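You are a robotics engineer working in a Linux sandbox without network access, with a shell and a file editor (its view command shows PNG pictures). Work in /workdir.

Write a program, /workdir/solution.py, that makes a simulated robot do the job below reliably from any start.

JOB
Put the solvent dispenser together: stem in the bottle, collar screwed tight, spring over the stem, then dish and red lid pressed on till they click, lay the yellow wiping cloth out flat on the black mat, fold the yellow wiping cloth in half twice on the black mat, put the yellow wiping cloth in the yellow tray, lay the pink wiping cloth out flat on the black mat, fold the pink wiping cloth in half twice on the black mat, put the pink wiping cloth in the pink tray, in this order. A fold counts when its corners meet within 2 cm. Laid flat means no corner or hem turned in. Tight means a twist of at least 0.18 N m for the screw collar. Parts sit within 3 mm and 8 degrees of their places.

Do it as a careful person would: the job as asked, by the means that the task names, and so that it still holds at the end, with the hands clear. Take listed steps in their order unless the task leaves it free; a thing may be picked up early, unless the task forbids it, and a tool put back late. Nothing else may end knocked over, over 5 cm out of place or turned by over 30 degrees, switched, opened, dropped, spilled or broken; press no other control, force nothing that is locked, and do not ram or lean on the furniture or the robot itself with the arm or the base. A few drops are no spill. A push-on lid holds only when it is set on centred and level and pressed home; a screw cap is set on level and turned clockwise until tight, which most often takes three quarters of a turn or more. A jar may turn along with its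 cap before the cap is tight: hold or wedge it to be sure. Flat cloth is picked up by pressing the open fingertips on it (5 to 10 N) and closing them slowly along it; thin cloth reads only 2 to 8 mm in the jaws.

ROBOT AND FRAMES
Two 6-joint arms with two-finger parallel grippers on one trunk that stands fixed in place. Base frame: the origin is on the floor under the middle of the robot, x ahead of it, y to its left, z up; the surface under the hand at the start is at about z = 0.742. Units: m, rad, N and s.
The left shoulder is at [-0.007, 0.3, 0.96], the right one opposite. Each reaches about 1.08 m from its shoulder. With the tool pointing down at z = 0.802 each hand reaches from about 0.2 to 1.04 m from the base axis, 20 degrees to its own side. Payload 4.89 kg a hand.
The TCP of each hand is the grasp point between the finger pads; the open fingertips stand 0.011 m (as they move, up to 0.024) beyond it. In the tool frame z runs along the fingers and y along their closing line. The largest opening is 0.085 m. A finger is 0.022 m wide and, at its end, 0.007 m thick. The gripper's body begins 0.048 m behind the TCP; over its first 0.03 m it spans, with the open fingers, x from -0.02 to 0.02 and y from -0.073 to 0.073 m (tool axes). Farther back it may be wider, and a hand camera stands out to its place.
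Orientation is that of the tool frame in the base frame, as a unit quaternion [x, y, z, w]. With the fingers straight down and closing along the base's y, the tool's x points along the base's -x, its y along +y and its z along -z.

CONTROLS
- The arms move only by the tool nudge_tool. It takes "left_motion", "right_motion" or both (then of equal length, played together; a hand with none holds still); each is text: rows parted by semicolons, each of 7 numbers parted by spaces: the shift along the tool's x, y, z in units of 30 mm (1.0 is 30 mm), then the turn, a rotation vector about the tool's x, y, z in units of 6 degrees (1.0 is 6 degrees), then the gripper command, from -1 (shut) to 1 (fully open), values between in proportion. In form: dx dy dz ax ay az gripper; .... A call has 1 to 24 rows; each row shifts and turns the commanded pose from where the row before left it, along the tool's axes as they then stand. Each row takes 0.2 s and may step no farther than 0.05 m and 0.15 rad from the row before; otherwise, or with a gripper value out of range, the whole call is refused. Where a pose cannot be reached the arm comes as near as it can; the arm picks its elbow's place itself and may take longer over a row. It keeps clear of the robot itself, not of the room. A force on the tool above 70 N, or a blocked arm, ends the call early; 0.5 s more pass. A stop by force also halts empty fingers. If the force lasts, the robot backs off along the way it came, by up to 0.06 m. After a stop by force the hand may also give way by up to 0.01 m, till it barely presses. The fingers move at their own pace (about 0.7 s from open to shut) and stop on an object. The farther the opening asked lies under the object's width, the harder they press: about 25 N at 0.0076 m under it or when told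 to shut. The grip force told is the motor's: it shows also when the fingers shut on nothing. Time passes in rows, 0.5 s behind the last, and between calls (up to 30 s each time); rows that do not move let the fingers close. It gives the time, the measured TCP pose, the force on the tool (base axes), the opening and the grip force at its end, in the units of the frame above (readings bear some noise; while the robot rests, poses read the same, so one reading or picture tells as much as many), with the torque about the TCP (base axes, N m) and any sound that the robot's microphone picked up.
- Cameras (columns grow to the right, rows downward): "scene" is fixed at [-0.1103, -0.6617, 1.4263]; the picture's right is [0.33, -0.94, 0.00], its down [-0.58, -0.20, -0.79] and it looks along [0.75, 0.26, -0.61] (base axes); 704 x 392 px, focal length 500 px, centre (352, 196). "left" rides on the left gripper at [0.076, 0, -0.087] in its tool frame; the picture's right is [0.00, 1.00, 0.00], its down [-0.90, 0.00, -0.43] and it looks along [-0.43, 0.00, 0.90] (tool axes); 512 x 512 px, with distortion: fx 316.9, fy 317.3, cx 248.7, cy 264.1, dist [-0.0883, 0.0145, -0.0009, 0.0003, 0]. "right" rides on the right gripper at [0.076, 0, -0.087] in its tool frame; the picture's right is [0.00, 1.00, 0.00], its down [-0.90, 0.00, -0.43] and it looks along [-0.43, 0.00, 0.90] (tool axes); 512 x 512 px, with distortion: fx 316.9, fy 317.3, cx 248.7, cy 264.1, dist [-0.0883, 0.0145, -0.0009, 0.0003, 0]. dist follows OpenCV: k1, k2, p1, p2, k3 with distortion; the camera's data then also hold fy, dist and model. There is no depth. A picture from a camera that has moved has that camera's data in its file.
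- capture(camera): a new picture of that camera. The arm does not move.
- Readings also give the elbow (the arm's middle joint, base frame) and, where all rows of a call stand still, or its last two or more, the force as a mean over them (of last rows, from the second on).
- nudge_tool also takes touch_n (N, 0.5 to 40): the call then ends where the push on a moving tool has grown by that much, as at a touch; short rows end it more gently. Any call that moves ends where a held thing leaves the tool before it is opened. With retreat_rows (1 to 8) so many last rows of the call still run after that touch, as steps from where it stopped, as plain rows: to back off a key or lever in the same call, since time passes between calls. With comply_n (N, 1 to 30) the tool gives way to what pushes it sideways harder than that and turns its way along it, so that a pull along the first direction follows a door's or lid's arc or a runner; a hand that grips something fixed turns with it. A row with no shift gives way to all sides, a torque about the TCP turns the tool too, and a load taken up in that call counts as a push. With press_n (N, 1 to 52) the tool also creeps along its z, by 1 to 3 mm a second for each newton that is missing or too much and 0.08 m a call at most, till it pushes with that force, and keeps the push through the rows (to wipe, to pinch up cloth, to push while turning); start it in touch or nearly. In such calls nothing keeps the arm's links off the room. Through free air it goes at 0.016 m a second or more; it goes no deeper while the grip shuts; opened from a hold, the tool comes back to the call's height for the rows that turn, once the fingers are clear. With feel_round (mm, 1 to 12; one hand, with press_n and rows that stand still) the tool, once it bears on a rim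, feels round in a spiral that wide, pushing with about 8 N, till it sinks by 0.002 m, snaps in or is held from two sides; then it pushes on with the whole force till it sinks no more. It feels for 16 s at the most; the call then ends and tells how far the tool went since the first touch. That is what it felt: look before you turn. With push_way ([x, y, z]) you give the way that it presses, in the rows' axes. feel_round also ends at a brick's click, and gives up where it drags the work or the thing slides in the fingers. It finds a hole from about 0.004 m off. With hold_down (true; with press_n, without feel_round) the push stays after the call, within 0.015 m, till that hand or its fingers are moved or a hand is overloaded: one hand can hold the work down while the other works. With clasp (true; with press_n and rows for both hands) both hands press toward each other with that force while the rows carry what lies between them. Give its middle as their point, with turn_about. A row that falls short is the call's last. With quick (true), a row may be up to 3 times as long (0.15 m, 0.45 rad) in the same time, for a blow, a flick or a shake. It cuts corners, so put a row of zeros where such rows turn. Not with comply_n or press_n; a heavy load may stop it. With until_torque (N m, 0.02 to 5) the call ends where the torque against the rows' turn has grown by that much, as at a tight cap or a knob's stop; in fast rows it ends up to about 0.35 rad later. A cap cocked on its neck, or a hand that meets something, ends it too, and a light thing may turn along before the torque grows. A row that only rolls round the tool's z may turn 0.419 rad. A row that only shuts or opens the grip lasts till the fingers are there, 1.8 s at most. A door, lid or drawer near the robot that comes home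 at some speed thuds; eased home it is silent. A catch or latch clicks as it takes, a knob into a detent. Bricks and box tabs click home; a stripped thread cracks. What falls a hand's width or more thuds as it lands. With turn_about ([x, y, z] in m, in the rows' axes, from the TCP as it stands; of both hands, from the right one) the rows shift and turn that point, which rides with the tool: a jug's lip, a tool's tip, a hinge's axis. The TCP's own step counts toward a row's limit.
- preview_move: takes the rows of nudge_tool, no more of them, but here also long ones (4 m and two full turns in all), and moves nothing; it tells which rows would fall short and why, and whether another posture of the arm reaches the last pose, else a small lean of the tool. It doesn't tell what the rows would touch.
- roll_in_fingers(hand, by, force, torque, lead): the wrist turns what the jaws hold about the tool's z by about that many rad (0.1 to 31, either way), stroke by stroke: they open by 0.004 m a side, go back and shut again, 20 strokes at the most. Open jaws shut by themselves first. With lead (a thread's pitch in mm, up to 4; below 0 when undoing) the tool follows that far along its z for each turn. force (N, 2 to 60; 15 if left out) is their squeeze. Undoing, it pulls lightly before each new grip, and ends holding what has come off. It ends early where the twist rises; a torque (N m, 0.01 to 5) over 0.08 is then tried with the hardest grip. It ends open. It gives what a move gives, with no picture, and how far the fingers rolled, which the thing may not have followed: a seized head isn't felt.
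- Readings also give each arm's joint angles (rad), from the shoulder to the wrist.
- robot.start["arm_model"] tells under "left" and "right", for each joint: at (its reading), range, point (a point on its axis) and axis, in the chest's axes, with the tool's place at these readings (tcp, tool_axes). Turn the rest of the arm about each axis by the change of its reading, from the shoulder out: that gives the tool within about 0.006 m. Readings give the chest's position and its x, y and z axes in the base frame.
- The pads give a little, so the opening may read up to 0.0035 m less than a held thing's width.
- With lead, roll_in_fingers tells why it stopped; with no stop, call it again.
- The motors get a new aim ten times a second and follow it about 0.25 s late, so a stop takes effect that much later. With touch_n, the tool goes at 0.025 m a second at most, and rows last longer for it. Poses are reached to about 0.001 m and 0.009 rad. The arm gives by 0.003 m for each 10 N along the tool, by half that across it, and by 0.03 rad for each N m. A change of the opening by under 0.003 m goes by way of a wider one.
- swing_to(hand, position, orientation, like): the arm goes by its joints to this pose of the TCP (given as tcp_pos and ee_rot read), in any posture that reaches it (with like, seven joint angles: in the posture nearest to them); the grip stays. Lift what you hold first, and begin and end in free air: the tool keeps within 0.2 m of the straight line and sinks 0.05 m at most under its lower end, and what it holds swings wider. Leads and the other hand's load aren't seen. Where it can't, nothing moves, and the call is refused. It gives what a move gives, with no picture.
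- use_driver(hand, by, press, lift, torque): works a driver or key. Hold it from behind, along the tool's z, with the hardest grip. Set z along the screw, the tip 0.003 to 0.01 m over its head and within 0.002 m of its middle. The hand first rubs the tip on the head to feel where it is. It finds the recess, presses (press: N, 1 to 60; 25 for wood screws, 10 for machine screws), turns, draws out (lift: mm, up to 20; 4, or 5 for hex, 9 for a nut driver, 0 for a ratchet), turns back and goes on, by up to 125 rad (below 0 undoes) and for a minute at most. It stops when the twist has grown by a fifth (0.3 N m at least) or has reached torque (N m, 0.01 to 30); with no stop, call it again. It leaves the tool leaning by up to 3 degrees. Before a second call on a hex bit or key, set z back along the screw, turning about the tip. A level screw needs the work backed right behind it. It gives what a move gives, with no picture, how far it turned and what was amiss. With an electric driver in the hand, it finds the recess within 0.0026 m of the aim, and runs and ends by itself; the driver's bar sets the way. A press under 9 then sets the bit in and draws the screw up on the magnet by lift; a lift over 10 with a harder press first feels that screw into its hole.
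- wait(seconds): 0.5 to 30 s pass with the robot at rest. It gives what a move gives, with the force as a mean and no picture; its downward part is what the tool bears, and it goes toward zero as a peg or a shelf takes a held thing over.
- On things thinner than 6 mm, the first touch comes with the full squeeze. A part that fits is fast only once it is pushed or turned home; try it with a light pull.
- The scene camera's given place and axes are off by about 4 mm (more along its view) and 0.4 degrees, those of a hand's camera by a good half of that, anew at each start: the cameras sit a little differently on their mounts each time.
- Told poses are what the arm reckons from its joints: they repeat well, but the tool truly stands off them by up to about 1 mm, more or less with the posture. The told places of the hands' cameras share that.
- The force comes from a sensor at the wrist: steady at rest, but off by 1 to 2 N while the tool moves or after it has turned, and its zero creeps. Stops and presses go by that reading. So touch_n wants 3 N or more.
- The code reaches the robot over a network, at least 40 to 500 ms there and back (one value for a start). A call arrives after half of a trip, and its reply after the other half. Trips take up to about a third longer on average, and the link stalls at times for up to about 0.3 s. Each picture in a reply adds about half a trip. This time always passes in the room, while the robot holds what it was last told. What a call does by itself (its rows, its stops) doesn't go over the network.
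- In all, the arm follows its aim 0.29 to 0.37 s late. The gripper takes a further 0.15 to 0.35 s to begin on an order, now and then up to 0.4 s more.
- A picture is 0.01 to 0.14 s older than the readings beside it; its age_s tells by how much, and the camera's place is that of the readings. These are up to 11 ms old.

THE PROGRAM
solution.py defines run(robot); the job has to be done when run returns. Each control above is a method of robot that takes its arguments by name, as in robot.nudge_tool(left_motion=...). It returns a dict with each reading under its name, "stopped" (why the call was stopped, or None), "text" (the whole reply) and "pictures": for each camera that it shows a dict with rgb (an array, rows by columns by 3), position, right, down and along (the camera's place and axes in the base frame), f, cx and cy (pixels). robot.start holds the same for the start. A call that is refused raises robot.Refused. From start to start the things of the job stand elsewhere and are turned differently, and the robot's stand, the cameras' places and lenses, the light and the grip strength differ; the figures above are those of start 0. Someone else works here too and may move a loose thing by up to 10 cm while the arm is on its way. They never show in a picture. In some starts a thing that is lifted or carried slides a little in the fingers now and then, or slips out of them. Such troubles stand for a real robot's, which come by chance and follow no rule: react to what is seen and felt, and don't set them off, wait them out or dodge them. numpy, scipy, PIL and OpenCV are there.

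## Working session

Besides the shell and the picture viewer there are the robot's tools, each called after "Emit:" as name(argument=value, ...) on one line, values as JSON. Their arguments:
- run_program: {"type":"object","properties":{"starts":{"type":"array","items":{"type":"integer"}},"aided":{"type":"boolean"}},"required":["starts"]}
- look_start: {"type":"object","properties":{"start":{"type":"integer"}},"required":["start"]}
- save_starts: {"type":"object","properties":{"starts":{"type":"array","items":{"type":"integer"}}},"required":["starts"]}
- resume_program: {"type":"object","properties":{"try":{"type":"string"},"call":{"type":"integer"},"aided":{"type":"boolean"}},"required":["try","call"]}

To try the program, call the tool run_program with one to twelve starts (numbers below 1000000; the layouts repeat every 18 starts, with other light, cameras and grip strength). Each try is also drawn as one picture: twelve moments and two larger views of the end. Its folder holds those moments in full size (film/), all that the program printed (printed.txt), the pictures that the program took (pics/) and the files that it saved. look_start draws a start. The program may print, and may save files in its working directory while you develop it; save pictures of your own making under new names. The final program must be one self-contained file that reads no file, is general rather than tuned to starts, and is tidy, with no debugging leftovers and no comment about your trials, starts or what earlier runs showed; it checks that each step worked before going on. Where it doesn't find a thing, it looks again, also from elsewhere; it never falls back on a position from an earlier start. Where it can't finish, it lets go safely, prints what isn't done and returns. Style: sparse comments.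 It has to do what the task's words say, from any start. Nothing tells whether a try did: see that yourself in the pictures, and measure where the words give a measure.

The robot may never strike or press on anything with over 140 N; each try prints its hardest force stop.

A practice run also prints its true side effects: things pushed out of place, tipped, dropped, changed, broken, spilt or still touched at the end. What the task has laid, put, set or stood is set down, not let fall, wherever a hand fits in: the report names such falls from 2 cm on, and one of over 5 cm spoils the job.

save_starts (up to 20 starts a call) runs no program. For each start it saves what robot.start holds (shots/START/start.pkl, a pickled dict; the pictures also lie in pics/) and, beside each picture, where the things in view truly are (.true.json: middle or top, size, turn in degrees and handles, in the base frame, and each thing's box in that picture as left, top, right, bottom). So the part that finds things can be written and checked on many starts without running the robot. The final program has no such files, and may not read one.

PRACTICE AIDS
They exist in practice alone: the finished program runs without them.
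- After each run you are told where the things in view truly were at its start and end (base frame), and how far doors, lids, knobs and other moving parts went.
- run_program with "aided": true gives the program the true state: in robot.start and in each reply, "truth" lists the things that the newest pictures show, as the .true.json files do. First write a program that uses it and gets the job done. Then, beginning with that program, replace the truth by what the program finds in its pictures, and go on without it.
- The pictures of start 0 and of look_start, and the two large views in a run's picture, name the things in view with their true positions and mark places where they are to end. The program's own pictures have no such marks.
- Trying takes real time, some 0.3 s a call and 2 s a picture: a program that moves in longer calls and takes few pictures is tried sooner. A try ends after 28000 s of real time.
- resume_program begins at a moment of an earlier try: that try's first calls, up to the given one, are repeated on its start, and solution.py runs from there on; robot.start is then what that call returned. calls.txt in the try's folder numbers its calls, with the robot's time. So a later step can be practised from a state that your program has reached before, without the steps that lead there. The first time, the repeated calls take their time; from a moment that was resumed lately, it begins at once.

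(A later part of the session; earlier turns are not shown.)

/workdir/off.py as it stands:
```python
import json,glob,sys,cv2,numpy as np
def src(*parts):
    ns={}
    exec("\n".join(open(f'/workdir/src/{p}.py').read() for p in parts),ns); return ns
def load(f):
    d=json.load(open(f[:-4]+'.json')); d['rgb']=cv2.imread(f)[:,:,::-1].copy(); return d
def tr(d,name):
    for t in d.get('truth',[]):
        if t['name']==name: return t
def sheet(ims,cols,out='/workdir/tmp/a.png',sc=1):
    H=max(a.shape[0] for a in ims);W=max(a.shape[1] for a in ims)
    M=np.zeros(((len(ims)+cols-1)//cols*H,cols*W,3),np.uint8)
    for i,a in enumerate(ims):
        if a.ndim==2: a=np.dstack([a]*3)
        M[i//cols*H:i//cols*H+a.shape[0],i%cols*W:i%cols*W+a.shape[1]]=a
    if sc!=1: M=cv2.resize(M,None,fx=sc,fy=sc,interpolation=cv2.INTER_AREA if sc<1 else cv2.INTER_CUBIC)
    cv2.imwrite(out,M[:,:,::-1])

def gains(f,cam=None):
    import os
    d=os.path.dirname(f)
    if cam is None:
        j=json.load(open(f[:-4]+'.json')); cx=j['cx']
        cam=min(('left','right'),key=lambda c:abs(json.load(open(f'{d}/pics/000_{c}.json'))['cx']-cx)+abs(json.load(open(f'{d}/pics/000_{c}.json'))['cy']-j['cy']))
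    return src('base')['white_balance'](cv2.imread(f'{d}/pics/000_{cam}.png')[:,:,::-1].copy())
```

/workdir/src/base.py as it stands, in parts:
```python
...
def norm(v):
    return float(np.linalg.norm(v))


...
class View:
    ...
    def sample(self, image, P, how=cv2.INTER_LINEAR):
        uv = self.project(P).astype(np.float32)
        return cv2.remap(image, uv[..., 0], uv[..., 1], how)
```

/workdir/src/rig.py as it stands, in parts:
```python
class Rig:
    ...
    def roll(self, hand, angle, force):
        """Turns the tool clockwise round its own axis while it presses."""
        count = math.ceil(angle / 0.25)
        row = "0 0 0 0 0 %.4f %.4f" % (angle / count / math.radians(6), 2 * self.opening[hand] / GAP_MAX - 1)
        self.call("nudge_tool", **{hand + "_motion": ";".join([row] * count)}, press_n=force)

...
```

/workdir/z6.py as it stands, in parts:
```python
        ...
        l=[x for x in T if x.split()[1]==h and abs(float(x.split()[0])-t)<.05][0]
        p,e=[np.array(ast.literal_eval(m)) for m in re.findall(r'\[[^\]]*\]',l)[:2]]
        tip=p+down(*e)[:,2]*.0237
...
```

```bash
cd /workdir && cat z29.py && python3 z29.py 038
```

```text
from off import *
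import re,os
ns=src('base','see','csee','rig','dbg')
ims=[]
for r in sorted(sum((glob.glob('runs/%s*'%b) for b in sys.argv[1:]),[])):
    fs=sorted(glob.glob(r+'/s*_*.png'),key=lambda f:int(re.search(r'/s(\d+)_',f).group(1)))
    flat=None; g=gains(fs[0],'right') if fs else 1
    for f in fs:
        tag=f.split('_')[-1][:-4]
        if tag not in('lay','fold1','mid','matside','trayside'): continue
        d=json.load(open(f[:-4]+'.json')); ts=[t for t in d['truth'] if 'wiping' in t['name']]
        if tag=='lay':
            ts=[t for t in ts if t['lies_open']>.9]
            if ts:
                name=ts[0]['name']; C=np.array(ts[0]['own_corners']); new=True
                order=[int(np.argmax(C@np.array(k))) for k in ((-1,1,0),(1,1,0),(1,-1,0),(-1,-1,0))]
            continue
        t=[t for t in ts if t['name']==name]
        if not t: continue
        C=np.array(t[0]['own_corners'])[order]*1000
        if tag=='fold1': print(r[-4:],name[:4],'blue:',sorted((['L1','L2','L3','L4'][order.index(1)],['L1','L2','L3','L4'][order.index(3)])),'fold1 L2-L1',np.round(C[1]-C[0]),'L3-L4',np.round(C[2]-C[3]))
        elif tag=='mid': print('   mid   L3-L4',np.round(C[2]-C[3]))
        else:
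            D=C[:,None]-C
            print('  ',tag.ljust(8),np.round(C[1:]-C[0]).astype(int).tolist(),'spread %.0f'%np.linalg.norm(D[...,:2],axis=-1).max())
            v=ns['View'](load(f),g); im=np.clip((v.rgb.astype(float)-20)*1.3,0,255).astype(np.uint8)
            for c,col in zip(C/1000,((255,255,255),(0,255,0),(0,0,255),(255,0,0))): cv2.circle(im,tuple(int(x) for x in v.project(c)),3,col,-1)
            im=cv2.resize(im[20:400,30:480],None,fx=.48,fy=.48,interpolation=cv2.INTER_AREA)
            cv2.putText(im,'%s %s %.0f'%(r[-2:],tag[:4],np.linalg.norm(D[...,:2],axis=-1).max()),(2,14),0,.5,(0,255,255),1); ims.append(im)
sheet(ims,7)
1047 yell blue: ['L1', 'L3'] fold1 L2-L1 [-19.  18.  -5.] L3-L4 [11. 15.  2.]
1047 yell blue: ['L1', 'L3'] fold1 L2-L1 [1. 7. 2.] L3-L4 [0. 6. 6.]
   mid   L3-L4 [ 9.  4. -5.]
   matside  [[1, 5, 3], [6, 2, 18], [6, -1, 24]] spread 8
   trayside [[-1, 2, 3], [0, -2, 18], [10, -16, 16]] spread 21
1047 yell blue: ['L1', 'L3'] fold1 L2-L1 [-2. 10.  4.] L3-L4 [7. 8. 2.]
   mid   L3-L4 [ 9. -1. -2.]
   matside  [[-1, 8, 4], [1, 4, 26], [-6, -7, 28]] spread 16
   trayside [[1, 4, 3], [1, 0, 24], [4, -21, 22]] spread 25
1048 yell blue: ['L1', 'L3'] fold1 L2-L1 [19. 23.  1.] L3-L4 [5. 8. 6.]
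   mid   L3-L4 [14. -9. 12.]
   matside  [[21, 18, 0], [20, 25, 3], [2, 14, 19]] spread 32
   matside  [[19, 18, 2], [17, 21, 7], [7, 8, 17]] spread 27
   trayside [[5, 0, 6], [4, 2, 8], [5, -19, 16]] spread 21
1048 yell blue: ['L2', 'L4'] fold1 L2-L1 [-29.  11.   6.] L3-L4 [-3.  6. 22.]
1049 yell blue: ['L1', 'L3'] fold1 L2-L1 [0. 5. 7.] L3-L4 [ 3. 10.  1.]
   mid   L3-L4 [-4.  1.  4.]
   matside  [[0, 3, 6], [-3, -31, 18], [1, -43, 9]] spread 46
   matside  [[-1, 3, 7], [-7, -37, 20], [1, -53, 9]] spread 56
1049 yell blue: ['L1', 'L3'] fold1 L2-L1 [1. 6. 5.] L3-L4 [11.  4. -5.]
   mid   L3-L4 [-7.  1.  8.]
   matside  [[0, 3, 3], [-10, -16, 30], [-8, -40, 12]] spread 44
   matside  [[0, 4, 3], [-14, 17, 7], [-15, -40, 18]] spread 57
1050 yell blue: ['L2', 'L4'] fold1 L2-L1 [-26.  13.  -4.] L3-L4 [ 9. 11.  2.]
1050 yell blue: ['L2', 'L4'] fold1 L2-L1 [-2. -2. 10.] L3-L4 [ 0. -3.  1.]
   mid   L3-L4 [ 0. -2.  2.]
   matside  [[0, -2, 3], [-2, 8, 11], [1, -10, 10]] spread 18
   trayside [[-1, 1, 3], [-3, 10, 9], [0, -7, 9]] spread 17
1050 pink blue: ['L1', 'L3'] fold1 L2-L1 [1. 6. 5.] L3-L4 [5. 8. 0.]
   mid   L3-L4 [11.  1. -8.]
   matside  [[1, 4, 4], [2, 6, 12], [-3, 2, 11]] spread 6
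   trayside [[0, 3, 4], [0, 3, 11], [3, -8, 9]] spread 11
1051 yell blue: ['L1', 'L3'] fold1 L2-L1 [2. 5. 8.] L3-L4 [ 5. 11.  6.]
   mid   L3-L4 [15.  2. 14.]
   matside  [[2, 2, 2], [4, 9, 1], [-7, 7, 8]] spread 11
   trayside [[0, 7, 2], [1, 9, 4], [0, -1, 8]] spread 10
1052 yell blue: ['L2', 'L4'] fold1 L2-L1 [  4. -21.  15.] L3-L4 [-17. -13.   5.]
   mid   L3-L4 [-14.   0.  17.]
   matside  [[10, -18, 10], [1, 7, 10], [15, -21, 27]] spread 31
1052 yell blue: ['L2', 'L4'] fold1 L2-L1 [  1. -20.  16.] L3-L4 [-17. -17.  -6.]
   mid   L3-L4 [-20. -12. -22.]
1053 yell blue: ['L1', 'L3'] fold1 L2-L1 [0. 9. 4.] L3-L4 [6. 5. 6.]
   mid   L3-L4 [12. -1.  9.]
   matside  [[1, 4, 1], [4, 23, 2], [-2, 16, 9]] spread 23
   matside  [[2, 4, 1], [1, 15, 4], [-2, 9, 9]] spread 15
   trayside [[0, 4, 2], [4, 5, 4], [2, -1, 9]] spread 6
1053 pink blue: ['L2', 'L4'] fold1 L2-L1 [-27.  12.   6.] L3-L4 [6. 9. 0.]
1053 pink blue: ['L2', 'L4'] fold1 L2-L1 [-2.  1.  1.] L3-L4 [2. 3. 6.]
   mid   L3-L4 [5. 3. 3.]
   matside  [[-1, -1, 2], [4, 8, 5], [7, -19, 18]] spread 27
   matside  [[0, -4, 1], [3, 0, 4], [10, -24, 13]] spread 26
1054 yell blue: ['L1', 'L3'] fold1 L2-L1 [ 2.  5. 11.] L3-L4 [ 7. 11. -4.]
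   mid   L3-L4 [17. 22. 10.]
   matside  [[3, 1, 5], [0, -5, 7], [-19, -10, 15]] spread 25
   matside  [[2, 3, 4], [-2, -2, 6], [-4, -22, 6]] spread 26
1054 yell blue: ['L1', 'L3'] fold1 L2-L1 [3. 7. 5.] L3-L4 [ 8. 10.  4.]
   mid   L3-L4 [16.  2. -4.]
   matside  [[4, 2, 5], [4, 7, 9], [-3, 3, 21]] spread 8
   trayside [[3, 2, 7], [2, 2, 9], [2, -12, 18]] spread 14
1055 yell blue: ['L1', 'L3'] fold1 L2-L1 [-28.  22.   2.] L3-L4 [ 5. 22. -6.]
1055 yell blue: ['L2', 'L4'] fold1 L2-L1 [ -1. -16.   0.] L3-L4 [-28. -15.  11.]
1056 yell blue: ['L1', 'L3'] fold1 L2-L1 [-4.  7. 14.] L3-L4 [ 3. 11.  5.]
   mid   L3-L4 [24. 17. 23.]
   matside  [[-2, 5, 2], [0, 11, 1], [-3, 8, 16]] spread 11
   trayside [[-2, 4, 4], [0, 5, 5], [8, -10, 14]] spread 17
1056 pink blue: ['L2', 'L4'] fold1 L2-L1 [-23.  -1.  10.] L3-L4 [-15.  -3.   9.]
   mid   L3-L4 [-15.  -5.  -3.]
   matside  [[-16, -6, 2], [-19, 7, 3], [-3, -12, 13]] spread 25
   trayside [[-15, -10, 3], [-16, -8, 7], [4, -25, 14]] spread 26
1057 yell blue: ['L2', 'L4'] fold1 L2-L1 [ 3.  1. 11.] L3-L4 [-1. -3. 24.]
   mid   L3-L4 [ 9. -7. 23.]
   matside  [[6, 2, 3], [2, 18, 0], [-5, -8, 22]] spread 27
   matside  [[3, 1, 4], [-1, 7, 3], [-8, -19, 20]] spread 27
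1058 yell blue: ['L2', 'L4'] fold1 L2-L1 [-25.  11.  13.] L3-L4 [ 5. 10.  3.]
   mid   L3-L4 [11.  6.  3.]
   matside  [[-24, 11, 5], [-7, 6, 9], [-11, 2, 10]] spread 26
   trayside [[-28, 8, 5], [-17, 6, 7], [-15, -5, 4]] spread 29
1058 pink blue: ['L1', 'L3'] fold1 L2-L1 [2. 7. 3.] L3-L4 [4. 3. 2.]
   mid   L3-L4 [ 2. -2.  0.]
   matside  [[2, 5, 3], [2, 11, 11], [-2, -5, 25]] spread 16
   trayside [[0, 5, 2], [0, 6, 9], [5, -13, 19]] spread 20
1058 pink blue: ['L2', 'L4'] fold1 L2-L1 [  6. -14.  -1.] L3-L4 [-19. -12. -14.]
   mid   L3-L4 [-23.  -2. -12.]
```

```bash
cd /workdir && python3 story.py 032; ls runs | cut -c1-3 | uniq -c | tail -12
```

```text
start1009 [DISPENSER DONE 215.8]
    (.33) PICK p4 lA rQ (.5) RELAY miss (.51) RELAY miss (.51) PICK p3 lA rQ (.75) RELAY p2/2 (.9) unroll (1.0) p2/2 F1 sc3.7 F2 mat 22/23 sc8.7 tray 15/19 [CLOTH DONE yellow 567.3]
    (.28) PICK p2 lA rQ (.54) RELAY p2/2 (.95) unroll (.98) RELAY p2/2 (.91) unroll (.99) RELAY p2/2 (.93) unroll (.99) RELAY p2/2 (.95) unroll (.99) PICK p3 lA rQ (.62) RELAY p2/2 (.87) unroll (.99) !!there were too many attempts 952.5!! !!there were too many attempts 962.5!!
start1010 [DISPENSER DONE 232.2]
    (.34) PICK p4 lA rQ (.56) RELAY p2/3 (.91) unroll (.98) RELAY p2/2 (.96) p2/2 F1 sc4.0 F2 mat 42/54 sc8.6 tray 16/18 [CLOTH DONE yellow 459.6]
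    (.27) PICK p3 lA rQ (.54) RELAY p2/2 (.94) unroll (.99) p2/2 F1 sc4.0 F2 !!orners of the pink cloth do not meet 629.5!! (.27) PICK p3 lA rA lA rQ (.38) PICK p3 lA rA lA rQ (.67) RELAY p2/3 (.92) unroll (.96) (.93) RELAY p2/3 (.91) !!there were too many attempts 970.8!! !!there were too many attempts 978.3!!
start1011 LOST stem [DISPENSER DONE 260.8]
    (.34) PICK p4 lA rQ (.44) PICK p2 lA rA lA rQ (.58) RELAY p2/2 (.95) unroll (1.0) RELAY p2/2 (.92) unroll (1.0) p2/2 F1 sc13.5 F2 mat 17/24 sc4.3 tray 10/20 [CLOTH DONE yellow 692.6]
    (.29) PICK p4 lA rQ (.64) RELAY p2/4 (.9) unroll (.92) RELAY p2/5 (.91) unroll (.96) RELAY p2/2 (.91) unroll (.99) RELAY p2/7 (.91) unroll (.98) !!there were too many attempts 955.6!! !!there were too many attempts 964.6!!
start1012 !!the stem does not go into the bottle 51.5!!
start1013 [DISPENSER DONE 207.9]
    (.34) PICK p4 lA rQ (.48) RELAY p2/2 (.49) PICK p4 lA rQ (.51) PICK p3 lA rQ (.37) PICK p3 lA rQ (.25) PICK p3 lA rQ- rQ (.31) PICK p3 lA rQ (.59) PICK p3 lA rQ (.36) PICK p3 lA rQ (.39) PICK p4 lA rQ (.35) PICK p3 lA rQ- rQ (.46) !!there were too many attempts 1035.0!! !!there were too many attempts 1042.6!!
start1014 [DISPENSER DONE 207.6]
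    (.32) PICK p3 lA rQ- rQ (.41) PICK p4 lA- lA rQ (.58) RELAY p2/2 (.95) unroll (.98) (.94) RELAY p2/2 (.89) unroll (.99) (.96) RELAY p2/2 (.9) unroll (.98) (.95) RELAY p3/2 (.93) unroll (.99) PICK p2 lA rQ (.58) RELAY p2/2 (.93) unroll (.97) (.92) RELAY p3/2 (.88) unroll (.99) p2/2 F1 sc2.4 BEHIND F1 !!ners of the yellow cloth do not meet 818.7!! (.49) PICK p3 lA rA lA rQ- rQ (.59) !!there were too many attempts 993.7!! !!there were too many attempts 1001.7!!
start1015 !!he collar could not be screwed tight 214.7!!
start1016 [DISPENSER DONE 179.0]
    (.34) PICK p5 lA rQ (.62) RELAY p3/2 (.87) unroll (.98) p2/2 F1 sc4.9 F2 mat 22/23 sc4.9 tray 7/10 [CLOTH DONE yellow 376.7]
    (.24) PICK p4 lA- lA rA lA rQ (.58) RELAY p2/3 (.91) unroll (.97) RELAY p2/2 (.94) unroll (.98) RELAY p3/2 (.9) unroll (.99) RELAY p3/2 (.91) unroll (.99) PICK p2 lA rQ- rQ (.54) RELAY p2/2 (.49) RELAY p2/2 (.49) PICK p5 lA rQ (.61) RELAY p2/2 (.84) unroll (.96) (.92) !!there were too many attempts 954.4!! !!there were too many attempts 961.5!!
start1017 [DISPENSER DONE 232.0]
    (.33) PICK p3 lA rQ (.38) PICK p2 lA rQ (.53) RELAY p2/2 !!w cloth was not carried to its place 457.5!! (.25) PICK p4 lA rQ (.62) PICK p2 lA rQ (.52) RELAY miss (.52) RELAY p3/3 (.88) unroll (.98) RELAY p2/2 (.91) unroll (.98) RELAY p2/2 (.93) unroll (.98) p2/2 F1 sc2.9 BEHIND F1 !!ners of the yellow cloth do not meet 884.9!! (.48) PICK p3 lA rA lA rQ (.33) !!there were too many attempts 1068.7!! !!there were too many attempts 1078.6!!
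start1018 [DISPENSER DONE 199.1]
    (.32) PICK p3 lA rQ (.33) PICK p3 lA rQ (.63) PICK p2 lA rQ (.61) RELAY p3/2 (.96) unroll (.98) p2/2 F1 sc5.1 F2 mat 7/8 sc9.4 tray 16/16 [CLOTH DONE yellow 576.9]
    (.3) PICK p2 lA rQ (.54) RELAY p3/3 (.66) RELAY p3/4 (.63) PICK p3 lA rQ (.66) RELAY p3/2 (.94) unroll (.97) RELAY p3/2 (.94) unroll (.99) p2/2 F1 sc5.1 F2 mat 15/19 sc9.0 tray 11/15 [CLOTH DONE pink 953.6]
   
start1019 [DISPENSER DONE 183.9]
    (.34) PICK p3 lA rQ (.4) PICK p2 lA rQ (.56) RELAY p3/2 (.97) unroll (.98) p2/2 F1 sc6.0 F2 mat 9/11 sc4.4 tray 7/7 [CLOTH DONE yellow 480.9]
    (.27) PICK p8 lA rQ (.38) PICK p4 lA rQ (.67) RELAY p3/2 (.97) p2/2 F1 !!orners of the pink cloth do not meet 693.8!! (.52) PICK p3 lA rQ (.53) RELAY miss (.52) RELAY p3/4 (.99) unroll (1.0) p2/2 F1 sc6.4 F2 mat 28/28 sc9.9 tray 25/26 [CLOTH DONE pink 950.7]
   
start1020 [DISPENSER DONE 198.1]
    (.37) PICK p5 lA rQ (.38) PICK p2 lA rQ (.56) RELAY p2/3 (.8) unroll (.91) RELAY p2/2 (.92) unroll (1.0) p2/2 F1 sc2.7 F2 mat 42/47 sc2.7 tray 28/34 [CLOTH DONE yellow 519.8]
    (.29) PICK p3 lA rQ (.59) RELAY p2/2 (.93) unroll (.98) RELAY p2/2 (.95) unroll (1.0) RELAY p3/2 (.89) unroll (1.0) p2/2 F1 sc3.4 F2 mat 16/16 sc7.6 tray 17/17 [CLOTH DONE pink 815.5]
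   
      1 027
      1 028
      1 029
     12 030
     12 031
     12 032
      4 033
     12 034
      6 035
     12 036
      1 037
     12 038
```

```bash
cd /workdir && cat off.py && cat src/dbg.py && ls runs/038_start1055 | head -100 | tr '\n' ' '
```

```text
import json,glob,sys,cv2,numpy as np
def src(*parts):
    ns={}
    exec("\n".join(open(f'/workdir/src/{p}.py').read() for p in parts),ns); return ns
def load(f):
    d=json.load(open(f[:-4]+'.json')); d['rgb']=cv2.imread(f)[:,:,::-1].copy(); return d
def tr(d,name):
    for t in d.get('truth',[]):
        if t['name']==name: return t
def sheet(ims,cols,out='/workdir/tmp/a.png',sc=1):
    H=max(a.shape[0] for a in ims);W=max(a.shape[1] for a in ims)
    M=np.zeros(((len(ims)+cols-1)//cols*H,cols*W,3),np.uint8)
    for i,a in enumerate(ims):
        if a.ndim==2: a=np.dstack([a]*3)
        M[i//cols*H:i//cols*H+a.shape[0],i%cols*W:i%cols*W+a.shape[1]]=a
    if sc!=1: M=cv2.resize(M,None,fx=sc,fy=sc,interpolation=cv2.INTER_AREA if sc<1 else cv2.INTER_CUBIC)
    cv2.imwrite(out,M[:,:,::-1])

def gains(f,cam=None):
    import os
    d=os.path.dirname(f)
    if cam is None:
        j=json.load(open(f[:-4]+'.json')); cx=j['cx']
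        cam=min(('left','right'),key=lambda c:abs(json.load(open(f'{d}/pics/000_{c}.json'))['cx']-cx)+abs(json.load(open(f'{d}/pics/000_{c}.json'))['cy']-j['cy']))
    return src('base')['white_balance'](cv2.imread(f'{d}/pics/000_{cam}.png')[:,:,::-1].copy())


def log(*a):
    with open("log.txt", "a") as f:
        print(*[np.round(x, 4).tolist() if isinstance(x, (np.ndarray, float)) else x for x in a], file=f)


def show(rig, tag="", hand="right"):
    n = rig.now
    extra = {k: v for k, v in n.items() if not k.startswith(("left_", "right_", "chest", "right joints", "left joints", "stopped", "stops so", "hardest")) and k not in ("text", "time_s", "pictures", "truth", "arm_model")}
    log(tag, hand[0], "t", n["time_s"], "p", n[hand + "_tcp_pos"], "F", n[hand + "_ft_force"], "gap", n[hand + "_finger_gap"], (n["stopped"] or "")[:90], extra or "")


def truth(reply, name):
    for t in reply.get("truth", []):
        if t["name"] == name:
            return t


def variant(robot, n):
    return int(round(robot.start["pictures"]["scene"]["position"][0] * 1e4)) % n


_saved = [0]
def save(tag, im):
    _saved[0] += 1
    cv2.imwrite("v%02d_%s.png" % (_saved[0], tag), im[:, :, ::-1] if im.ndim == 3 else im)


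import json
def shot(g, cam, tag):
    r = g.robot.capture(camera=cam)
    d = r["pictures"][cam]
    _saved[0] += 1
    name = "s%02d_%s" % (_saved[0], tag)
    cv2.imwrite(name + ".png", d["rgb"][:, :, ::-1])
    meta = {k: (v.tolist() if isinstance(v, np.ndarray) else v) for k, v in d.items() if k != "rgb"}
    meta["truth"] = r.get("truth", [])
    if cam in HANDS:
        meta["tcp"], meta["tool"] = [x.tolist() for x in g.pose(cam)]
        meta["gap"] = g.gap(cam)
    json.dump(meta, open(name + ".json", "w"), default=str)
    return View(d), r


def tell(rig, tag, h="right"):
    n = rig.now
    log(tag, n["time_s"], n[h + "_tcp_pos"], "yaw %.2f" % angles(rig.pose(h)[1])[0], "F", n[h + "_ft_force"], "Tz", n[h + "_torque"][2], "gap", n[h + "_finger_gap"], ("STOP" + n["stopped"].split(":")[1][:28] if n["stopped"] and ":" in n["stopped"] else n["stopped"] or ""), [l[:120] for l in n["text"].split("\n") if not l.startswith(("left", "right", "time", "chest", "stopped"))] or "")


def things(rig, *names):
    r = rig.robot.capture(camera="scene")
    log("   ", [(t["name"].split()[-1], t.get("centre"), t.get("yaw"), t.get("tilt")) for t in r.get("truth", []) if any(k in t["name"] for k in names)])


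def keep(g, tag):
    cam, d = next(iter(g.shot["pictures"].items()))
    _saved[0] += 1
    name = "s%02d_%s" % (_saved[0], tag)
    cv2.imwrite(name + ".png", d["rgb"][:, :, ::-1])
    meta = {k: (v.tolist() if isinstance(v, np.ndarray) else v) for k, v in d.items() if k != "rgb"}
    meta["truth"] = g.shot.get("truth", [])
    meta["tcp"], meta["tool"] = [x.tolist() for x in g.pose(cam)]
    meta["position"] = (np.array(d["position"]) - g.pose(cam)[1] @ g.bias[cam]).tolist()
    meta["gap"] = g.gap(cam)
    json.dump(meta, open(name + ".json", "w"), default=str)


_plain = Rig.call
def _traced(self, name, **args):
    n = _plain(self, name, **args)
    with open("trace.txt", "a") as f:
        for h in HANDS:
            if h + "_motion" in args or args.get("hand") == h:
                opts = {k: v for k, v in args.items() if "motion" not in k and k not in ("hand", "push_way")}
                print(n["time_s"], h[0], "n%d" % (args.get(h + "_motion", "").count(";") + 1), n[h + "_tcp_pos"], np.round(angles(self.pose(h)[1]), 2).tolist(), "F", n[h + "_ft_force"], "Tz", n[h + "_torque"][2], "gap", n[h + "_finger_gap"], n[h + "_grip_force"], opts or "",
                      (n["stopped"] or "").split(":")[-1][:45], [l[:200] for l in n["text"].split("\n") if not l.startswith(("left_", "right_", "right joints", "left joints", "time", "chest", "stopped"))] or "", file=f)
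    return n
Rig.call = _traced


def inhand(rig, name):
    p, R = rig.pose("right")
    for t in rig.shot.get("truth", []):
        if name in t["name"] and "centre" in t:
            log("inhand", name, (np.array(t["centre"]) - p) @ R, t.get("tilt"))
calls.txt film film.png log.txt pics printed.txt s01_gripstem.json s01_gripstem.png s02_aim.json s02_aim.png s03_overstem.json s03_overstem.png s04_gripcollar.json s04_gripcollar.png s05_aim.json s05_aim.png s06_gripspring.json s06_gripspring.png s07_aim.json s07_aim.png s08_gripdish.json s08_gripdish.png s09_aim.json s09_aim.png s10_aim.json s10_aim.png s11_griplid.json s11_griplid.png s12_aim.json s12_aim.png s13_aim.json s13_aim.png s14_aim.json s14_aim.png s15_lay.json s15_lay.png s17_heap.json s17_heap.png s22_lay.json s22_lay.png s24_lay.json s24_lay.png s26_lay.json s26_lay.png s28_fold1.json s28_fold1.png s30_tray.json s30_tray.png s31_lay.json s31_lay.png s33_heap.json s33_heap.png s38_lay.json s38_lay.png s40_heap.json s40_heap.png s42_lay.json s42_lay.png s44_heap.json s44_heap.png s49_lay.json s49_lay.png s51_lay.json s51_lay.png s53_lay.json s53_lay.png s55_fold1.json s55_fold1.png s57_tray.json s57_tray.png s58_lay.json s58_lay.png s60_heap.json s60_heap.png s62_lay.json s62_lay.png s64_heap.json s64_heap.png s70_lay.json s70_lay.png s72_lay.json s72_lay.png s74_heap.json s74_heap.png s76_lay.json s76_lay.png s78_lay.json s78_lay.png s80_heap.json s80_heap.png s85_lay.json s85_lay.png s87_heap.json s87_heap.png s89_lay.json s89_lay.png s91_heap.json s91_heap.png s98_lay.json s98_lay.png 
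```

```bash
cd /workdir && cat > z33.py <<'EOF'
from off import *
import re,os
ns=src('base','see','csee','rig','dbg')
ims=[]
thr=float(sys.argv[1])
def top(f,g,c,half=(.17,.17),cell=.0012):
    v=ns['View'](load(f),g)
    a,l=np.meshgrid(np.arange(half[0],-half[0],-cell),np.arange(half[1],-half[1],-cell),indexing='ij')
    P=np.stack([c[0]+a,c[1]+l,0*a+.745],-1)
    im=v.sample(v.rgb,P)
    return np.clip((im.astype(float)-20)*1.3,0,255).astype(np.uint8),lambda p:(int((c[1]+half[1]-p[1])/cell),int((c[0]+half[0]-p[0])/cell))
for r in sorted(sum((glob.glob('runs/%s*'%b) for b in sys.argv[2:]),[])):
    fs=sorted(glob.glob(r+'/s*_*.png'),key=lambda f:int(re.search(r'/s(\d+)_',f).group(1)))
    if not fs: continue
    g=gains(fs[0],'right'); new=False
    for f in fs:
        tag=f.split('_')[-1][:-4]
        if tag not in('lay','fold1'): continue
        d=json.load(open(f[:-4]+'.json')); ts=[t for t in d['truth'] if 'wiping' in t['name']]
        if tag=='lay':
            ts=[t for t in ts if t['lies_open']>.9]
            if ts:
                name=ts[0]['name']; C0=np.array(ts[0]['own_corners']); new=True; flat=f
                order=[int(np.argmax(C0@np.array(k))) for k in ((-1,1,0),(1,1,0),(1,-1,0),(-1,-1,0))]
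            continue
        t=[t for t in ts if t['name']==name]
        if not t or not new: continue
        new=False
        C=np.array(t[0]['own_corners'])[order]
        e=max(np.linalg.norm((C[1]-C[0])[:2]),np.linalg.norm((C[2]-C[3])[:2]))
        Q=C0[order]
        skew=np.degrees(np.arctan2(-(Q[0]+Q[1]-Q[2]-Q[3])[0],(Q[0]+Q[1]-Q[2]-Q[3])[1]))
        print(r[-8:],name[:4],'B' if order.index(1) in(1,3) else 'R','L2-L1',np.round(1000*(C[1]-C[0])[:2]),'L3-L4',np.round(1000*(C[2]-C[3])[:2]),'e %.0f'%(e*1000),'skew %.1f'%skew,'sides',np.round(1000*np.linalg.norm(Q-np.roll(Q,-1,0),axis=1)),'z',np.round(1000*(Q[:,2]-.742)),'mid',np.round(Q.mean(0)[:2],3))
        if e*1000>=thr:
            for ff,CC in((flat,Q),(f,C)):
                im,px=top(ff,g,Q.mean(0))
                for c,col in zip(CC,((255,255,255),(0,255,0),(0,0,255),(255,0,0))): cv2.circle(im,px(c),3,col,-1)
                cv2.putText(im,'%s %.0f'%(r[-2:],e*1000),(2,14),0,.5,(0,255,255),1); ims.append(im)
sheet(ims,6)
EOF
python3 z33.py 20 038
```

```text
tart1047 yell R L2-L1 [-19.  18.] L3-L4 [11. 15.] e 26 skew -1.3 sides [274. 267. 270. 264.] z [1. 1. 1. 3.] mid [ 0.567 -0.418]
tart1047 yell R L2-L1 [1. 7.] L3-L4 [0. 6.] e 7 skew -0.9 sides [269. 273. 273. 265.] z [ 1.  1.  1. 12.] mid [ 0.568 -0.408]
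tart1047 yell R L2-L1 [-2. 10.] L3-L4 [7. 8.] e 11 skew 1.2 sides [269. 271. 272. 262.] z [ 6.  1.  1. 16.] mid [ 0.566 -0.422]
tart1048 yell R L2-L1 [19. 23.] L3-L4 [5. 8.] e 30 skew -0.3 sides [264. 268. 269. 262.] z [14.  5.  1. 12.] mid [ 0.575 -0.46 ]
tart1048 yell B L2-L1 [-29.  11.] L3-L4 [-3.  6.] e 31 skew 1.8 sides [274. 270. 265. 263.] z [ 5.  5. 16. 12.] mid [ 0.567 -0.494]
tart1049 yell R L2-L1 [0. 5.] L3-L4 [ 3. 10.] e 10 skew -2.2 sides [272. 267. 273. 270.] z [1. 7. 1. 4.] mid [ 0.619 -0.328]
tart1049 yell R L2-L1 [1. 6.] L3-L4 [11.  4.] e 12 skew -1.7 sides [271. 274. 265. 268.] z [1. 6. 1. 3.] mid [ 0.621 -0.315]
tart1050 yell B L2-L1 [-26.  13.] L3-L4 [ 9. 11.] e 29 skew -1.3 sides [273. 274. 273. 270.] z [3. 4. 1. 2.] mid [ 0.622 -0.338]
tart1050 yell B L2-L1 [-2. -2.] L3-L4 [ 0. -3.] e 3 skew -0.6 sides [275. 272. 275. 269.] z [4. 7. 1. 1.] mid [ 0.621 -0.333]
tart1050 pink R L2-L1 [1. 6.] L3-L4 [5. 8.] e 9 skew -1.4 sides [275. 269. 274. 268.] z [2. 3. 1. 2.] mid [ 0.62  -0.329]
tart1051 yell R L2-L1 [2. 5.] L3-L4 [ 5. 11.] e 12 skew -0.6 sides [269. 269. 275. 275.] z [12.  2.  5.  1.] mid [ 0.573 -0.378]
tart1052 yell B L2-L1 [  4. -21.] L3-L4 [-17. -13.] e 21 skew 0.3 sides [266. 260. 276. 268.] z [ 1. 19.  4.  2.] mid [ 0.62  -0.343]
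tart1052 yell B L2-L1 [  1. -20.] L3-L4 [-17. -17.] e 24 skew -0.2 sides [271. 268. 269. 269.] z [ 1. 13.  1.  2.] mid [ 0.622 -0.333]
tart1053 yell R L2-L1 [0. 9.] L3-L4 [6. 5.] e 9 skew 0.6 sides [274. 273. 275. 262.] z [11.  2.  1.  1.] mid [ 0.624 -0.375]
tart1053 pink B L2-L1 [-27.  12.] L3-L4 [6. 9.] e 30 skew -1.8 sides [275. 275. 272. 273.] z [1. 6. 1. 1.] mid [ 0.617 -0.412]
tart1053 pink B L2-L1 [-2.  1.] L3-L4 [2. 3.] e 4 skew 1.1 sides [272. 278. 277. 277.] z [3. 1. 1. 4.] mid [ 0.608 -0.411]
tart1054 yell R L2-L1 [2. 5.] L3-L4 [ 7. 11.] e 13 skew -2.3 sides [274. 270. 272. 268.] z [9. 6. 1. 1.] mid [ 0.615 -0.332]
tart1054 yell R L2-L1 [3. 7.] L3-L4 [ 8. 10.] e 13 skew -0.8 sides [273. 271. 271. 270.] z [8. 4. 1. 8.] mid [ 0.62  -0.321]
tart1055 yell R L2-L1 [-28.  22.] L3-L4 [ 5. 22.] e 36 skew 2.7 sides [272. 270. 273. 269.] z [9. 3. 1. 1.] mid [ 0.662 -0.404]
tart1055 yell B L2-L1 [ -1. -16.] L3-L4 [-28. -15.] e 32 skew 1.2 sides [272. 269. 275. 275.] z [ 1.  1. 10.  5.] mid [ 0.665 -0.43 ]
tart1056 yell R L2-L1 [-4.  7.] L3-L4 [ 3. 11.] e 11 skew -3.7 sides [271. 267. 274. 275.] z [10.  6.  4.  4.] mid [ 0.567 -0.379]
tart1056 pink B L2-L1 [-23.  -1.] L3-L4 [-15.  -3.] e 23 skew 2.0 sides [273. 276. 276. 266.] z [1. 8. 7. 1.] mid [ 0.57 -0.4 ]
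tart1057 yell B L2-L1 [3. 1.] L3-L4 [-1. -3.] e 3 skew -1.9 sides [273. 267. 266. 262.] z [ 1. 10.  9. 14.] mid [ 0.569 -0.491]
tart1058 yell B L2-L1 [-25.  11.] L3-L4 [ 5. 10.] e 27 skew 0.2 sides [269. 273. 277. 274.] z [ 4. 13.  1.  1.] mid [ 0.573 -0.384]
tart1058 pink R L2-L1 [2. 7.] L3-L4 [4. 3.] e 7 skew 1.1 sides [271. 275. 274. 263.] z [ 2.  1.  1. 22.] mid [ 0.573 -0.386]
tart1058 pink B L2-L1 [  6. -14.] L3-L4 [-19. -12.] e 22 skew 2.9 sides [272. 275. 253. 268.] z [1. 1. 1. 1.] mid [ 0.535 -0.386]
```

View /workdir/tmp/a.png

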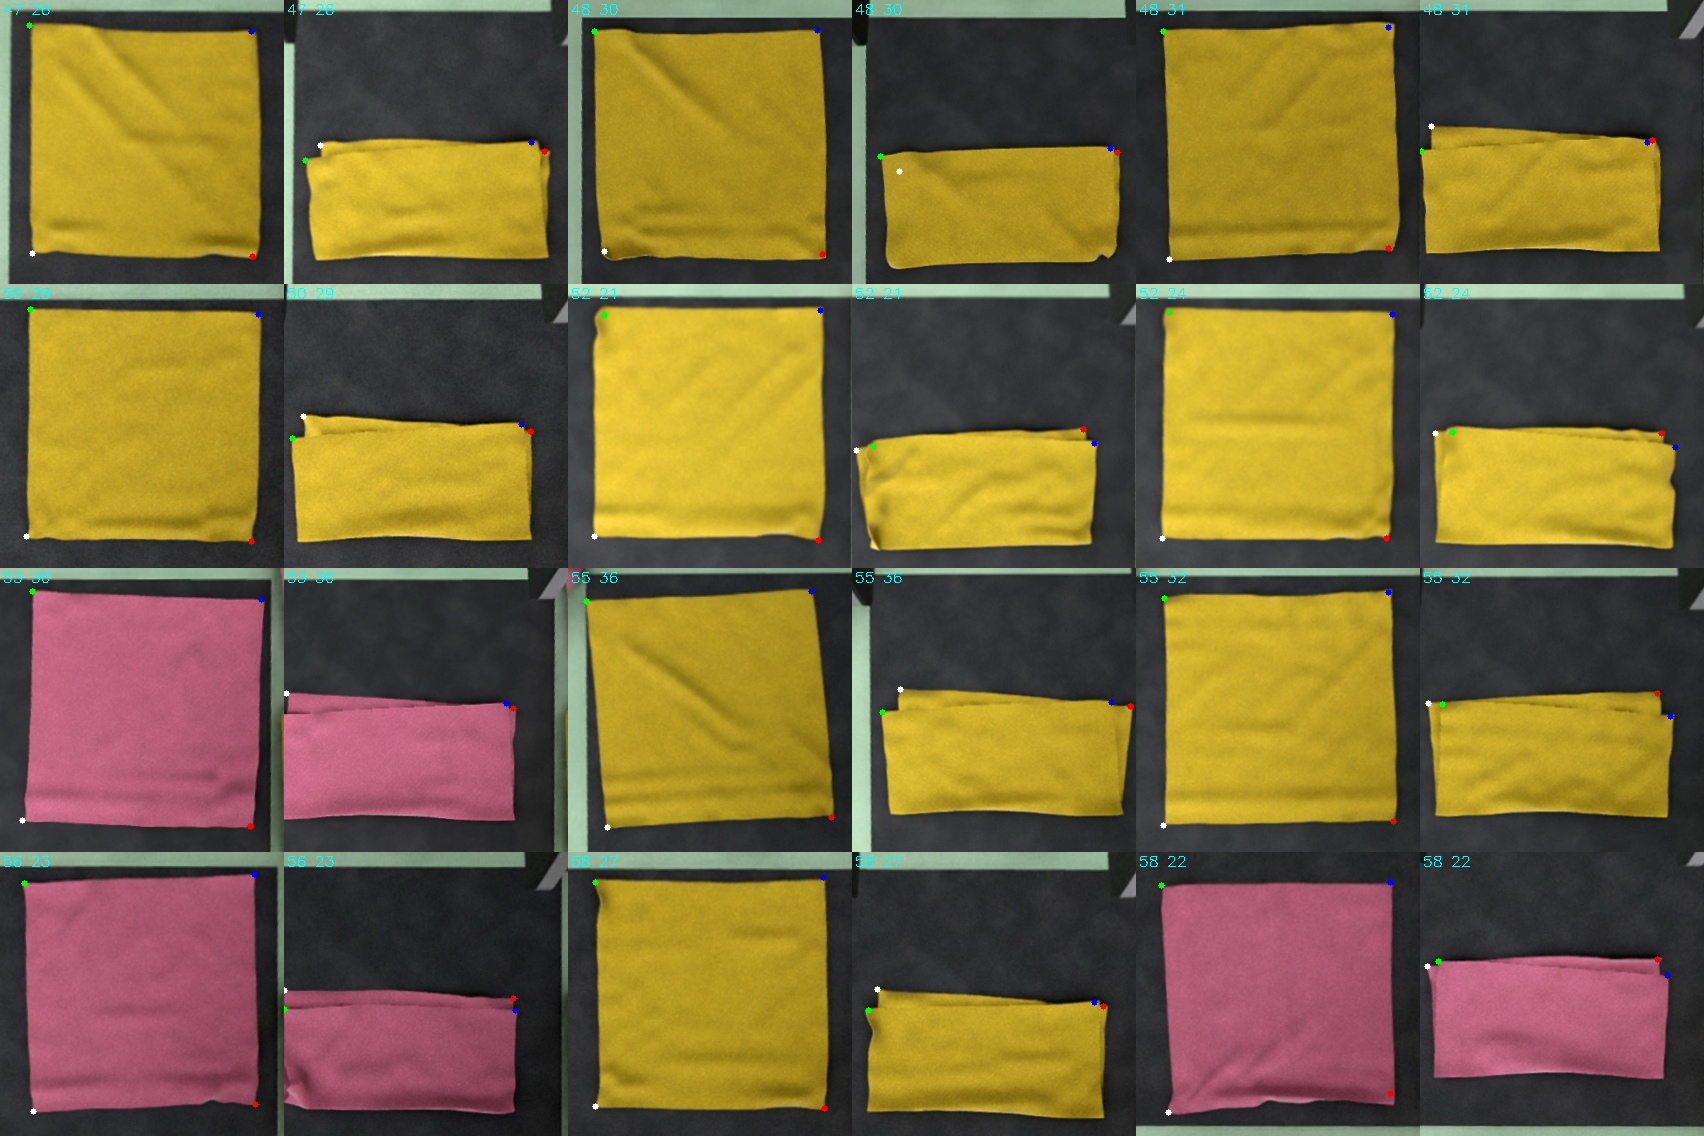

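```bash
cd /workdir && grep -n "press_n': 7" runs/038_start1055/trace.txt | head -20; grep -n "closed\|T lay\|T fold1" runs/038_start1055/log.txt | cut -c1-200 | head -20; for v in 032 034 036; do grep -n "left, right = (nl + fl)" sol_$v.py; done; grep -n "left, right = (nl + fl)" src/*.py src/*.txt
```

```text
123:250.1 r n9 [0.4944, -0.1289, 0.7668] [-0.99, -0.0, 0.01] F [0.9, 1.2, 7.0] Tz 0.01 gap 0.0071 3.8 {'press_n': 7}  
170:335.5 l n9 [0.6173, -0.3585, 0.7694] [-1.06, 0.21, 0.0] F [-1.7, -3.3, 6.8] Tz 0.01 gap 0.0024 21.6 {'press_n': 7}  
171:335.5 r n9 [0.7109, -0.5235, 0.7696] [2.08, -0.0, 0.0] F [-4.3, -0.7, 7.5] Tz 0.0 gap 0.0048 2.6 {'press_n': 7}  
200:384.4 l n9 [0.6628, -0.2922, 0.7687] [-1.53, 0.11, 0.01] F [-0.6, -0.9, 5.9] Tz 0.02 gap 0.0076 3.7 {'press_n': 7}  
201:384.4 r n9 [0.6712, -0.5139, 0.7673] [1.61, -0.0, -0.0] F [-1.9, -0.9, 6.0] Tz 0.01 gap 0.0024 15.3 {'press_n': 7}  
226:425.4 r n9 [0.6291, -0.3226, 0.7682] [0.44, 0.0, -0.0] F [-0.5, -0.4, 7.0] Tz 0.0 gap 0.006 3.0 {'press_n': 7}  
275:516.4 r n9 [0.6621, -0.4073, 0.7679] [0.14, 0.01, -0.0] F [0.5, -2.7, 6.6] Tz -0.04 gap 0.0 7.1 {'press_n': 7}  
283:537.5 r n9 [0.6607, -0.4007, 0.7682] [0.01, 0.01, -0.01] F [-2.5, -2.5, 6.9] Tz -0.02 gap 0.0024 8.7 {'press_n': 7}  
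330:620.6 l n9 [0.5878, -0.3608, 0.7686] [-0.98, 0.1, -0.01] F [-3.5, -2.1, 7.0] Tz 0.04 gap 0.0024 22.2 {'press_n': 7}  
331:620.6 r n9 [0.7043, -0.5305, 0.7674] [2.17, -0.0, 0.0] F [-2.9, -1.6, 5.8] Tz 0.02 gap 0.0024 10.3 {'press_n': 7}  
360:668.7 l n9 [0.671, -0.3166, 0.769] [-1.56, 0.21, 0.0] F [0.7, 1.0, 6.9] Tz 0.0 gap 0.0024 9.3 {'press_n': 7}  
361:668.7 r n9 [0.6744, -0.5416, 0.7677] [1.58, -0.0, -0.01] F [0.9, 0.1, 7.8] Tz 0.03 gap 0.008 2.4 {'press_n': 7}  
386:705.3 r n9 [0.631, -0.32, 0.7679] [0.87, 0.0, 0.0] F [-1.2, 0.1, 5.6] Tz -0.01 gap 0.0 16.5 {'press_n': 7}  
394:724.0 r n9 [0.6308, -0.3198, 0.768] [0.87, 0.0, -0.0] F [-0.4, 0.9, 6.8] Tz 0.02 gap 0.002 18.1 {'press_n': 7}  
451:825.1 l n9 [0.5599, -0.3429, 0.7678] [-0.59, 0.0, -0.0] F [-2.8, -2.9, 7.7] Tz -0.03 gap 0.0032 4.9 {'press_n': 7}  
452:825.1 r n9 [0.7502, -0.4731, 0.7683] [2.54, 0.0, 0.01] F [-2.8, -3.4, 8.3] Tz -0.02 gap 0.0084 14.2 {'press_n': 7}  
469:853.2 r n9 [0.5498, -0.5701, 0.7683] [0.66, 0.0, 0.0] F [-1.2, 0.7, 5.7] Tz -0.03 gap 0.0008 13.8 {'press_n': 7}  
479:869.5 l n9 [0.5279, -0.3181, 0.769] [-1.49, 0.0, -0.0] F [-3.7, -0.1, 7.6] Tz 0.01 gap 0.0069 16.4 {'press_n': 7}  
480:869.5 r n9 [0.5483, -0.5642, 0.7686] [1.65, -0.0, 0.0] F [-2.6, 0.6, 4.6] Tz 0.0 gap 0.0041 5.2 {'press_n': 7}  
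497:901.3 r n9 [0.5192, -0.5716, 0.7679] [0.73, 0.01, 0.0] F [-2.3, 1.2, 13.1] Tz 0.01 gap 0.0024 7.5 {'press_n': 7}  
61:  T lay [[0.463, -0.084, 0.741], [0.506, -0.182, 0.741], [0.521, -0.227, 0.751], [0.687, -0.096, 0.741]] 0.34 0.788 
64:closed 0.034 [0.0071] 250.1
74:  T lay [[0.677, -0.555, 0.76], [0.578, -0.365, 0.757], [0.778, -0.226, 0.742], [0.651, -0.459, 0.744]] 0.55 0.774 
76:closed 0.032 [0.0024, 0.0048] 335.5
79:  T lay [[0.493, -0.567, 0.743], [0.488, -0.301, 0.745], [0.721, -0.254, 0.747], [0.764, -0.525, 0.743]] 0.91 0.756 
82:  T lay [[0.532, -0.551, 0.743], [0.52, -0.282, 0.751], [0.791, -0.257, 0.745], [0.804, -0.527, 0.743]] 0.98 0.751 
85:closed 0.04 [0.0076, 0.0024] 384.4
87:  T fold1 [[0.665, -0.568, 0.75], [0.686, -0.293, 0.743], [0.658, -0.271, 0.745], [0.67, -0.546, 0.744]] 0.54 0.756 
90:  T lay [[0.665, -0.568, 0.75], [0.686, -0.293, 0.743], [0.658, -0.271, 0.745], [0.67, -0.546, 0.744]] 0.54 0.756 
93:closed 0.025 [0.006] 425.4
103:  T lay [[0.744, -0.221, 0.751], [0.64, -0.454, 0.743], [0.68, -0.528, 0.743], [0.61, -0.413, 0.743]] 0.36 0.78 
106:closed 0.034 [0.0] 516.4
108:  T lay [[0.743, -0.219, 0.747], [0.64, -0.454, 0.743], [0.679, -0.528, 0.743], [0.608, -0.399, 0.743]] 0.35 0.777 
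111:closed 0.042 [0.0024] 537.5
121:  T lay [[0.638, -0.449, 0.744], [0.744, -0.248, 0.76], [0.544, -0.365, 0.743], [0.693, -0.583, 0.748]] 0.59 0.768 
123:closed 0.032 [0.0024, 0.0024] 620.6
126:  T lay [[0.755, -0.563, 0.753], [0.746, -0.293, 0.744], [0.479, -0.299, 0.743], [0.491, -0.562, 0.744]] 0.92 0.766 
131:  T lay [[0.805, -0.563, 0.752], [0.798, -0.294, 0.743], [0.526, -0.293, 0.743], [0.53, -0.568, 0.747]] 1.0 0.752 
134:closed 0.04 [0.0024, 0.008] 668.7
136:  T fold1 [[0.656, -0.56, 0.754], [0.671, -0.286, 0.745], [0.672, -0.27, 0.745], [0.684, -0.545, 0.743]] 0.54 0.756 
1675:        left, right = (nl + fl) / 2, (nr + fr) / 2
1704:        left, right = (nl + fl) / 2 + AHEAD * 0.0035, (nr + fr) / 2
1717:        left, right = (nl + fl) / 2 + AHEAD * 0.0058, (nr + fr) / 2 + AHEAD * 0.0018
src/cloth.py:381:        left, right = (nl + fl) / 2 + AHEAD * 0.0058, (nr + fr) / 2 + AHEAD * 0.0018
src/x7.py:67:    left, right = (nl + fl) / 2, (nr + fr) / 2
src/cloth_032.txt:361:        left, right = (nl + fl) / 2, (nr + fr) / 2
src/cloth_034.txt:361:        left, right = (nl + fl) / 2 + AHEAD * 0.0035, (nr + fr) / 2
src/cloth_036.txt:372:        left, right = (nl + fl) / 2 + AHEAD * 0.0058, (nr + fr) / 2 + AHEAD * 0.0018
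```

```bash
cd /workdir && cat > z34.py <<'EOF'
# fold-1 pinch place against the outcome
from off import *
import re,os,ast,pickle
ns=src('base','see','csee','rig','dbg')
rows=[]
for r in sorted(sum((glob.glob('runs/%s*'%b) for b in sys.argv[1:]),[])):
    fs=sorted(glob.glob(r+'/s*_*.png'),key=lambda f:int(re.search(r'/s(\d+)_',f).group(1)))
    if not fs or not os.path.exists(r+'/trace.txt'): continue
    pin=[]
    T=open(r+'/trace.txt').read().split('\n')
    for a,b in zip(T,T[1:]):
        if "'press_n': 7" in a and "'press_n': 7" in b and a.split()[1]=='l' and a.split()[0]==b.split()[0]:
            tips=[]
            for l in(a,b):
                p,e=[np.array(ast.literal_eval(x)) for x in re.findall(r'\[[^\]]*\]',l)[:2]]
                tips.append(p+ns['down'](*e)[:,2]*.0237)
            pin.append((float(a.split()[0]),tips,[float(re.search(r'gap (\S+)',l).group(1)) for l in(a,b)]))
    new=False; used=0
    for f in fs:
        tag=f.split('_')[-1][:-4]
        if tag not in('lay','fold1'): continue
        d=json.load(open(f[:-4]+'.json')); ts=[t for t in d['truth'] if 'wiping' in t['name']]
        if tag=='lay':
            ts=[t for t in ts if t['lies_open']>.9]
            if ts:
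                name=ts[0]['name']; C0=np.array(ts[0]['own_corners']); new=True; flat=f
                order=[int(np.argmax(C0@np.array(k))) for k in ((-1,1,0),(1,1,0),(1,-1,0),(-1,-1,0))]
            continue
        t=[t for t in ts if t['name']==name]
        if not t or not new: continue
        new=False
        C=np.array(t[0]['own_corners'])[order]; Q=C0[order]
        c=[(np.linalg.norm((p[1][0]+p[1][1])[:2]/2-Q.mean(0)[:2]),i) for i,p in enumerate(pin) if i>=used]
        c=[i for e,i in c if e<.02]
        if not c: continue
        used=c[0]+1; tm,tips,gaps=pin[c[0]]
        out=[]
        for tip,far,near,off in((tips[0],Q[1],Q[0],C[1]-C[0]),(tips[1],Q[2],Q[3],C[2]-C[3])):
            u=(far-near)[:2]/np.linalg.norm((far-near)[:2])
            out+=[(far-tip)[:2]@u*1000,(tip-near)[:2]@u*1000,off[0]*1000,off[1]*1000,abs(np.cross(u,(tip-far)[:2]))*1000]
        B=order.index(1) in(1,3)
        rows.append([int(r[5:8]),int(r[r.index('start')+5:]),B]+out+gaps+[flat])
pickle.dump(rows,open('tmp/f1.pkl','wb'))
import cv2
im=np.full((500,1300,3),255,np.uint8)
for k in(0,1):
    for x in range(120,152,5): cv2.line(im,(k*650+(x-120)*20,0),(k*650+(x-120)*20,500),(220,220,220)); cv2.putText(im,str(x),(k*650+(x-120)*20,490),0,.4,(0,0,0))
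    for y in range(-40,41,10): cv2.line(im,(k*650,250-y*6),(k*650+620,250-y*6),(220,220,220)); cv2.putText(im,str(y),(k*650,250-y*6),0,.4,(0,0,0))
    for R in rows: cv2.circle(im,(int(k*650+(R[3+5*k]-120)*20),int(250-R[5+5*k]*6)),4,(255,0,0) if R[2] else (0,0,255),-1)
cv2.imwrite('tmp/a.png',im); print(len(rows))
EOF
python3 z34.py 030 031 032 034 036 038 2>&1 | grep -v -i "deprec\|out+="
```

```text
102
```

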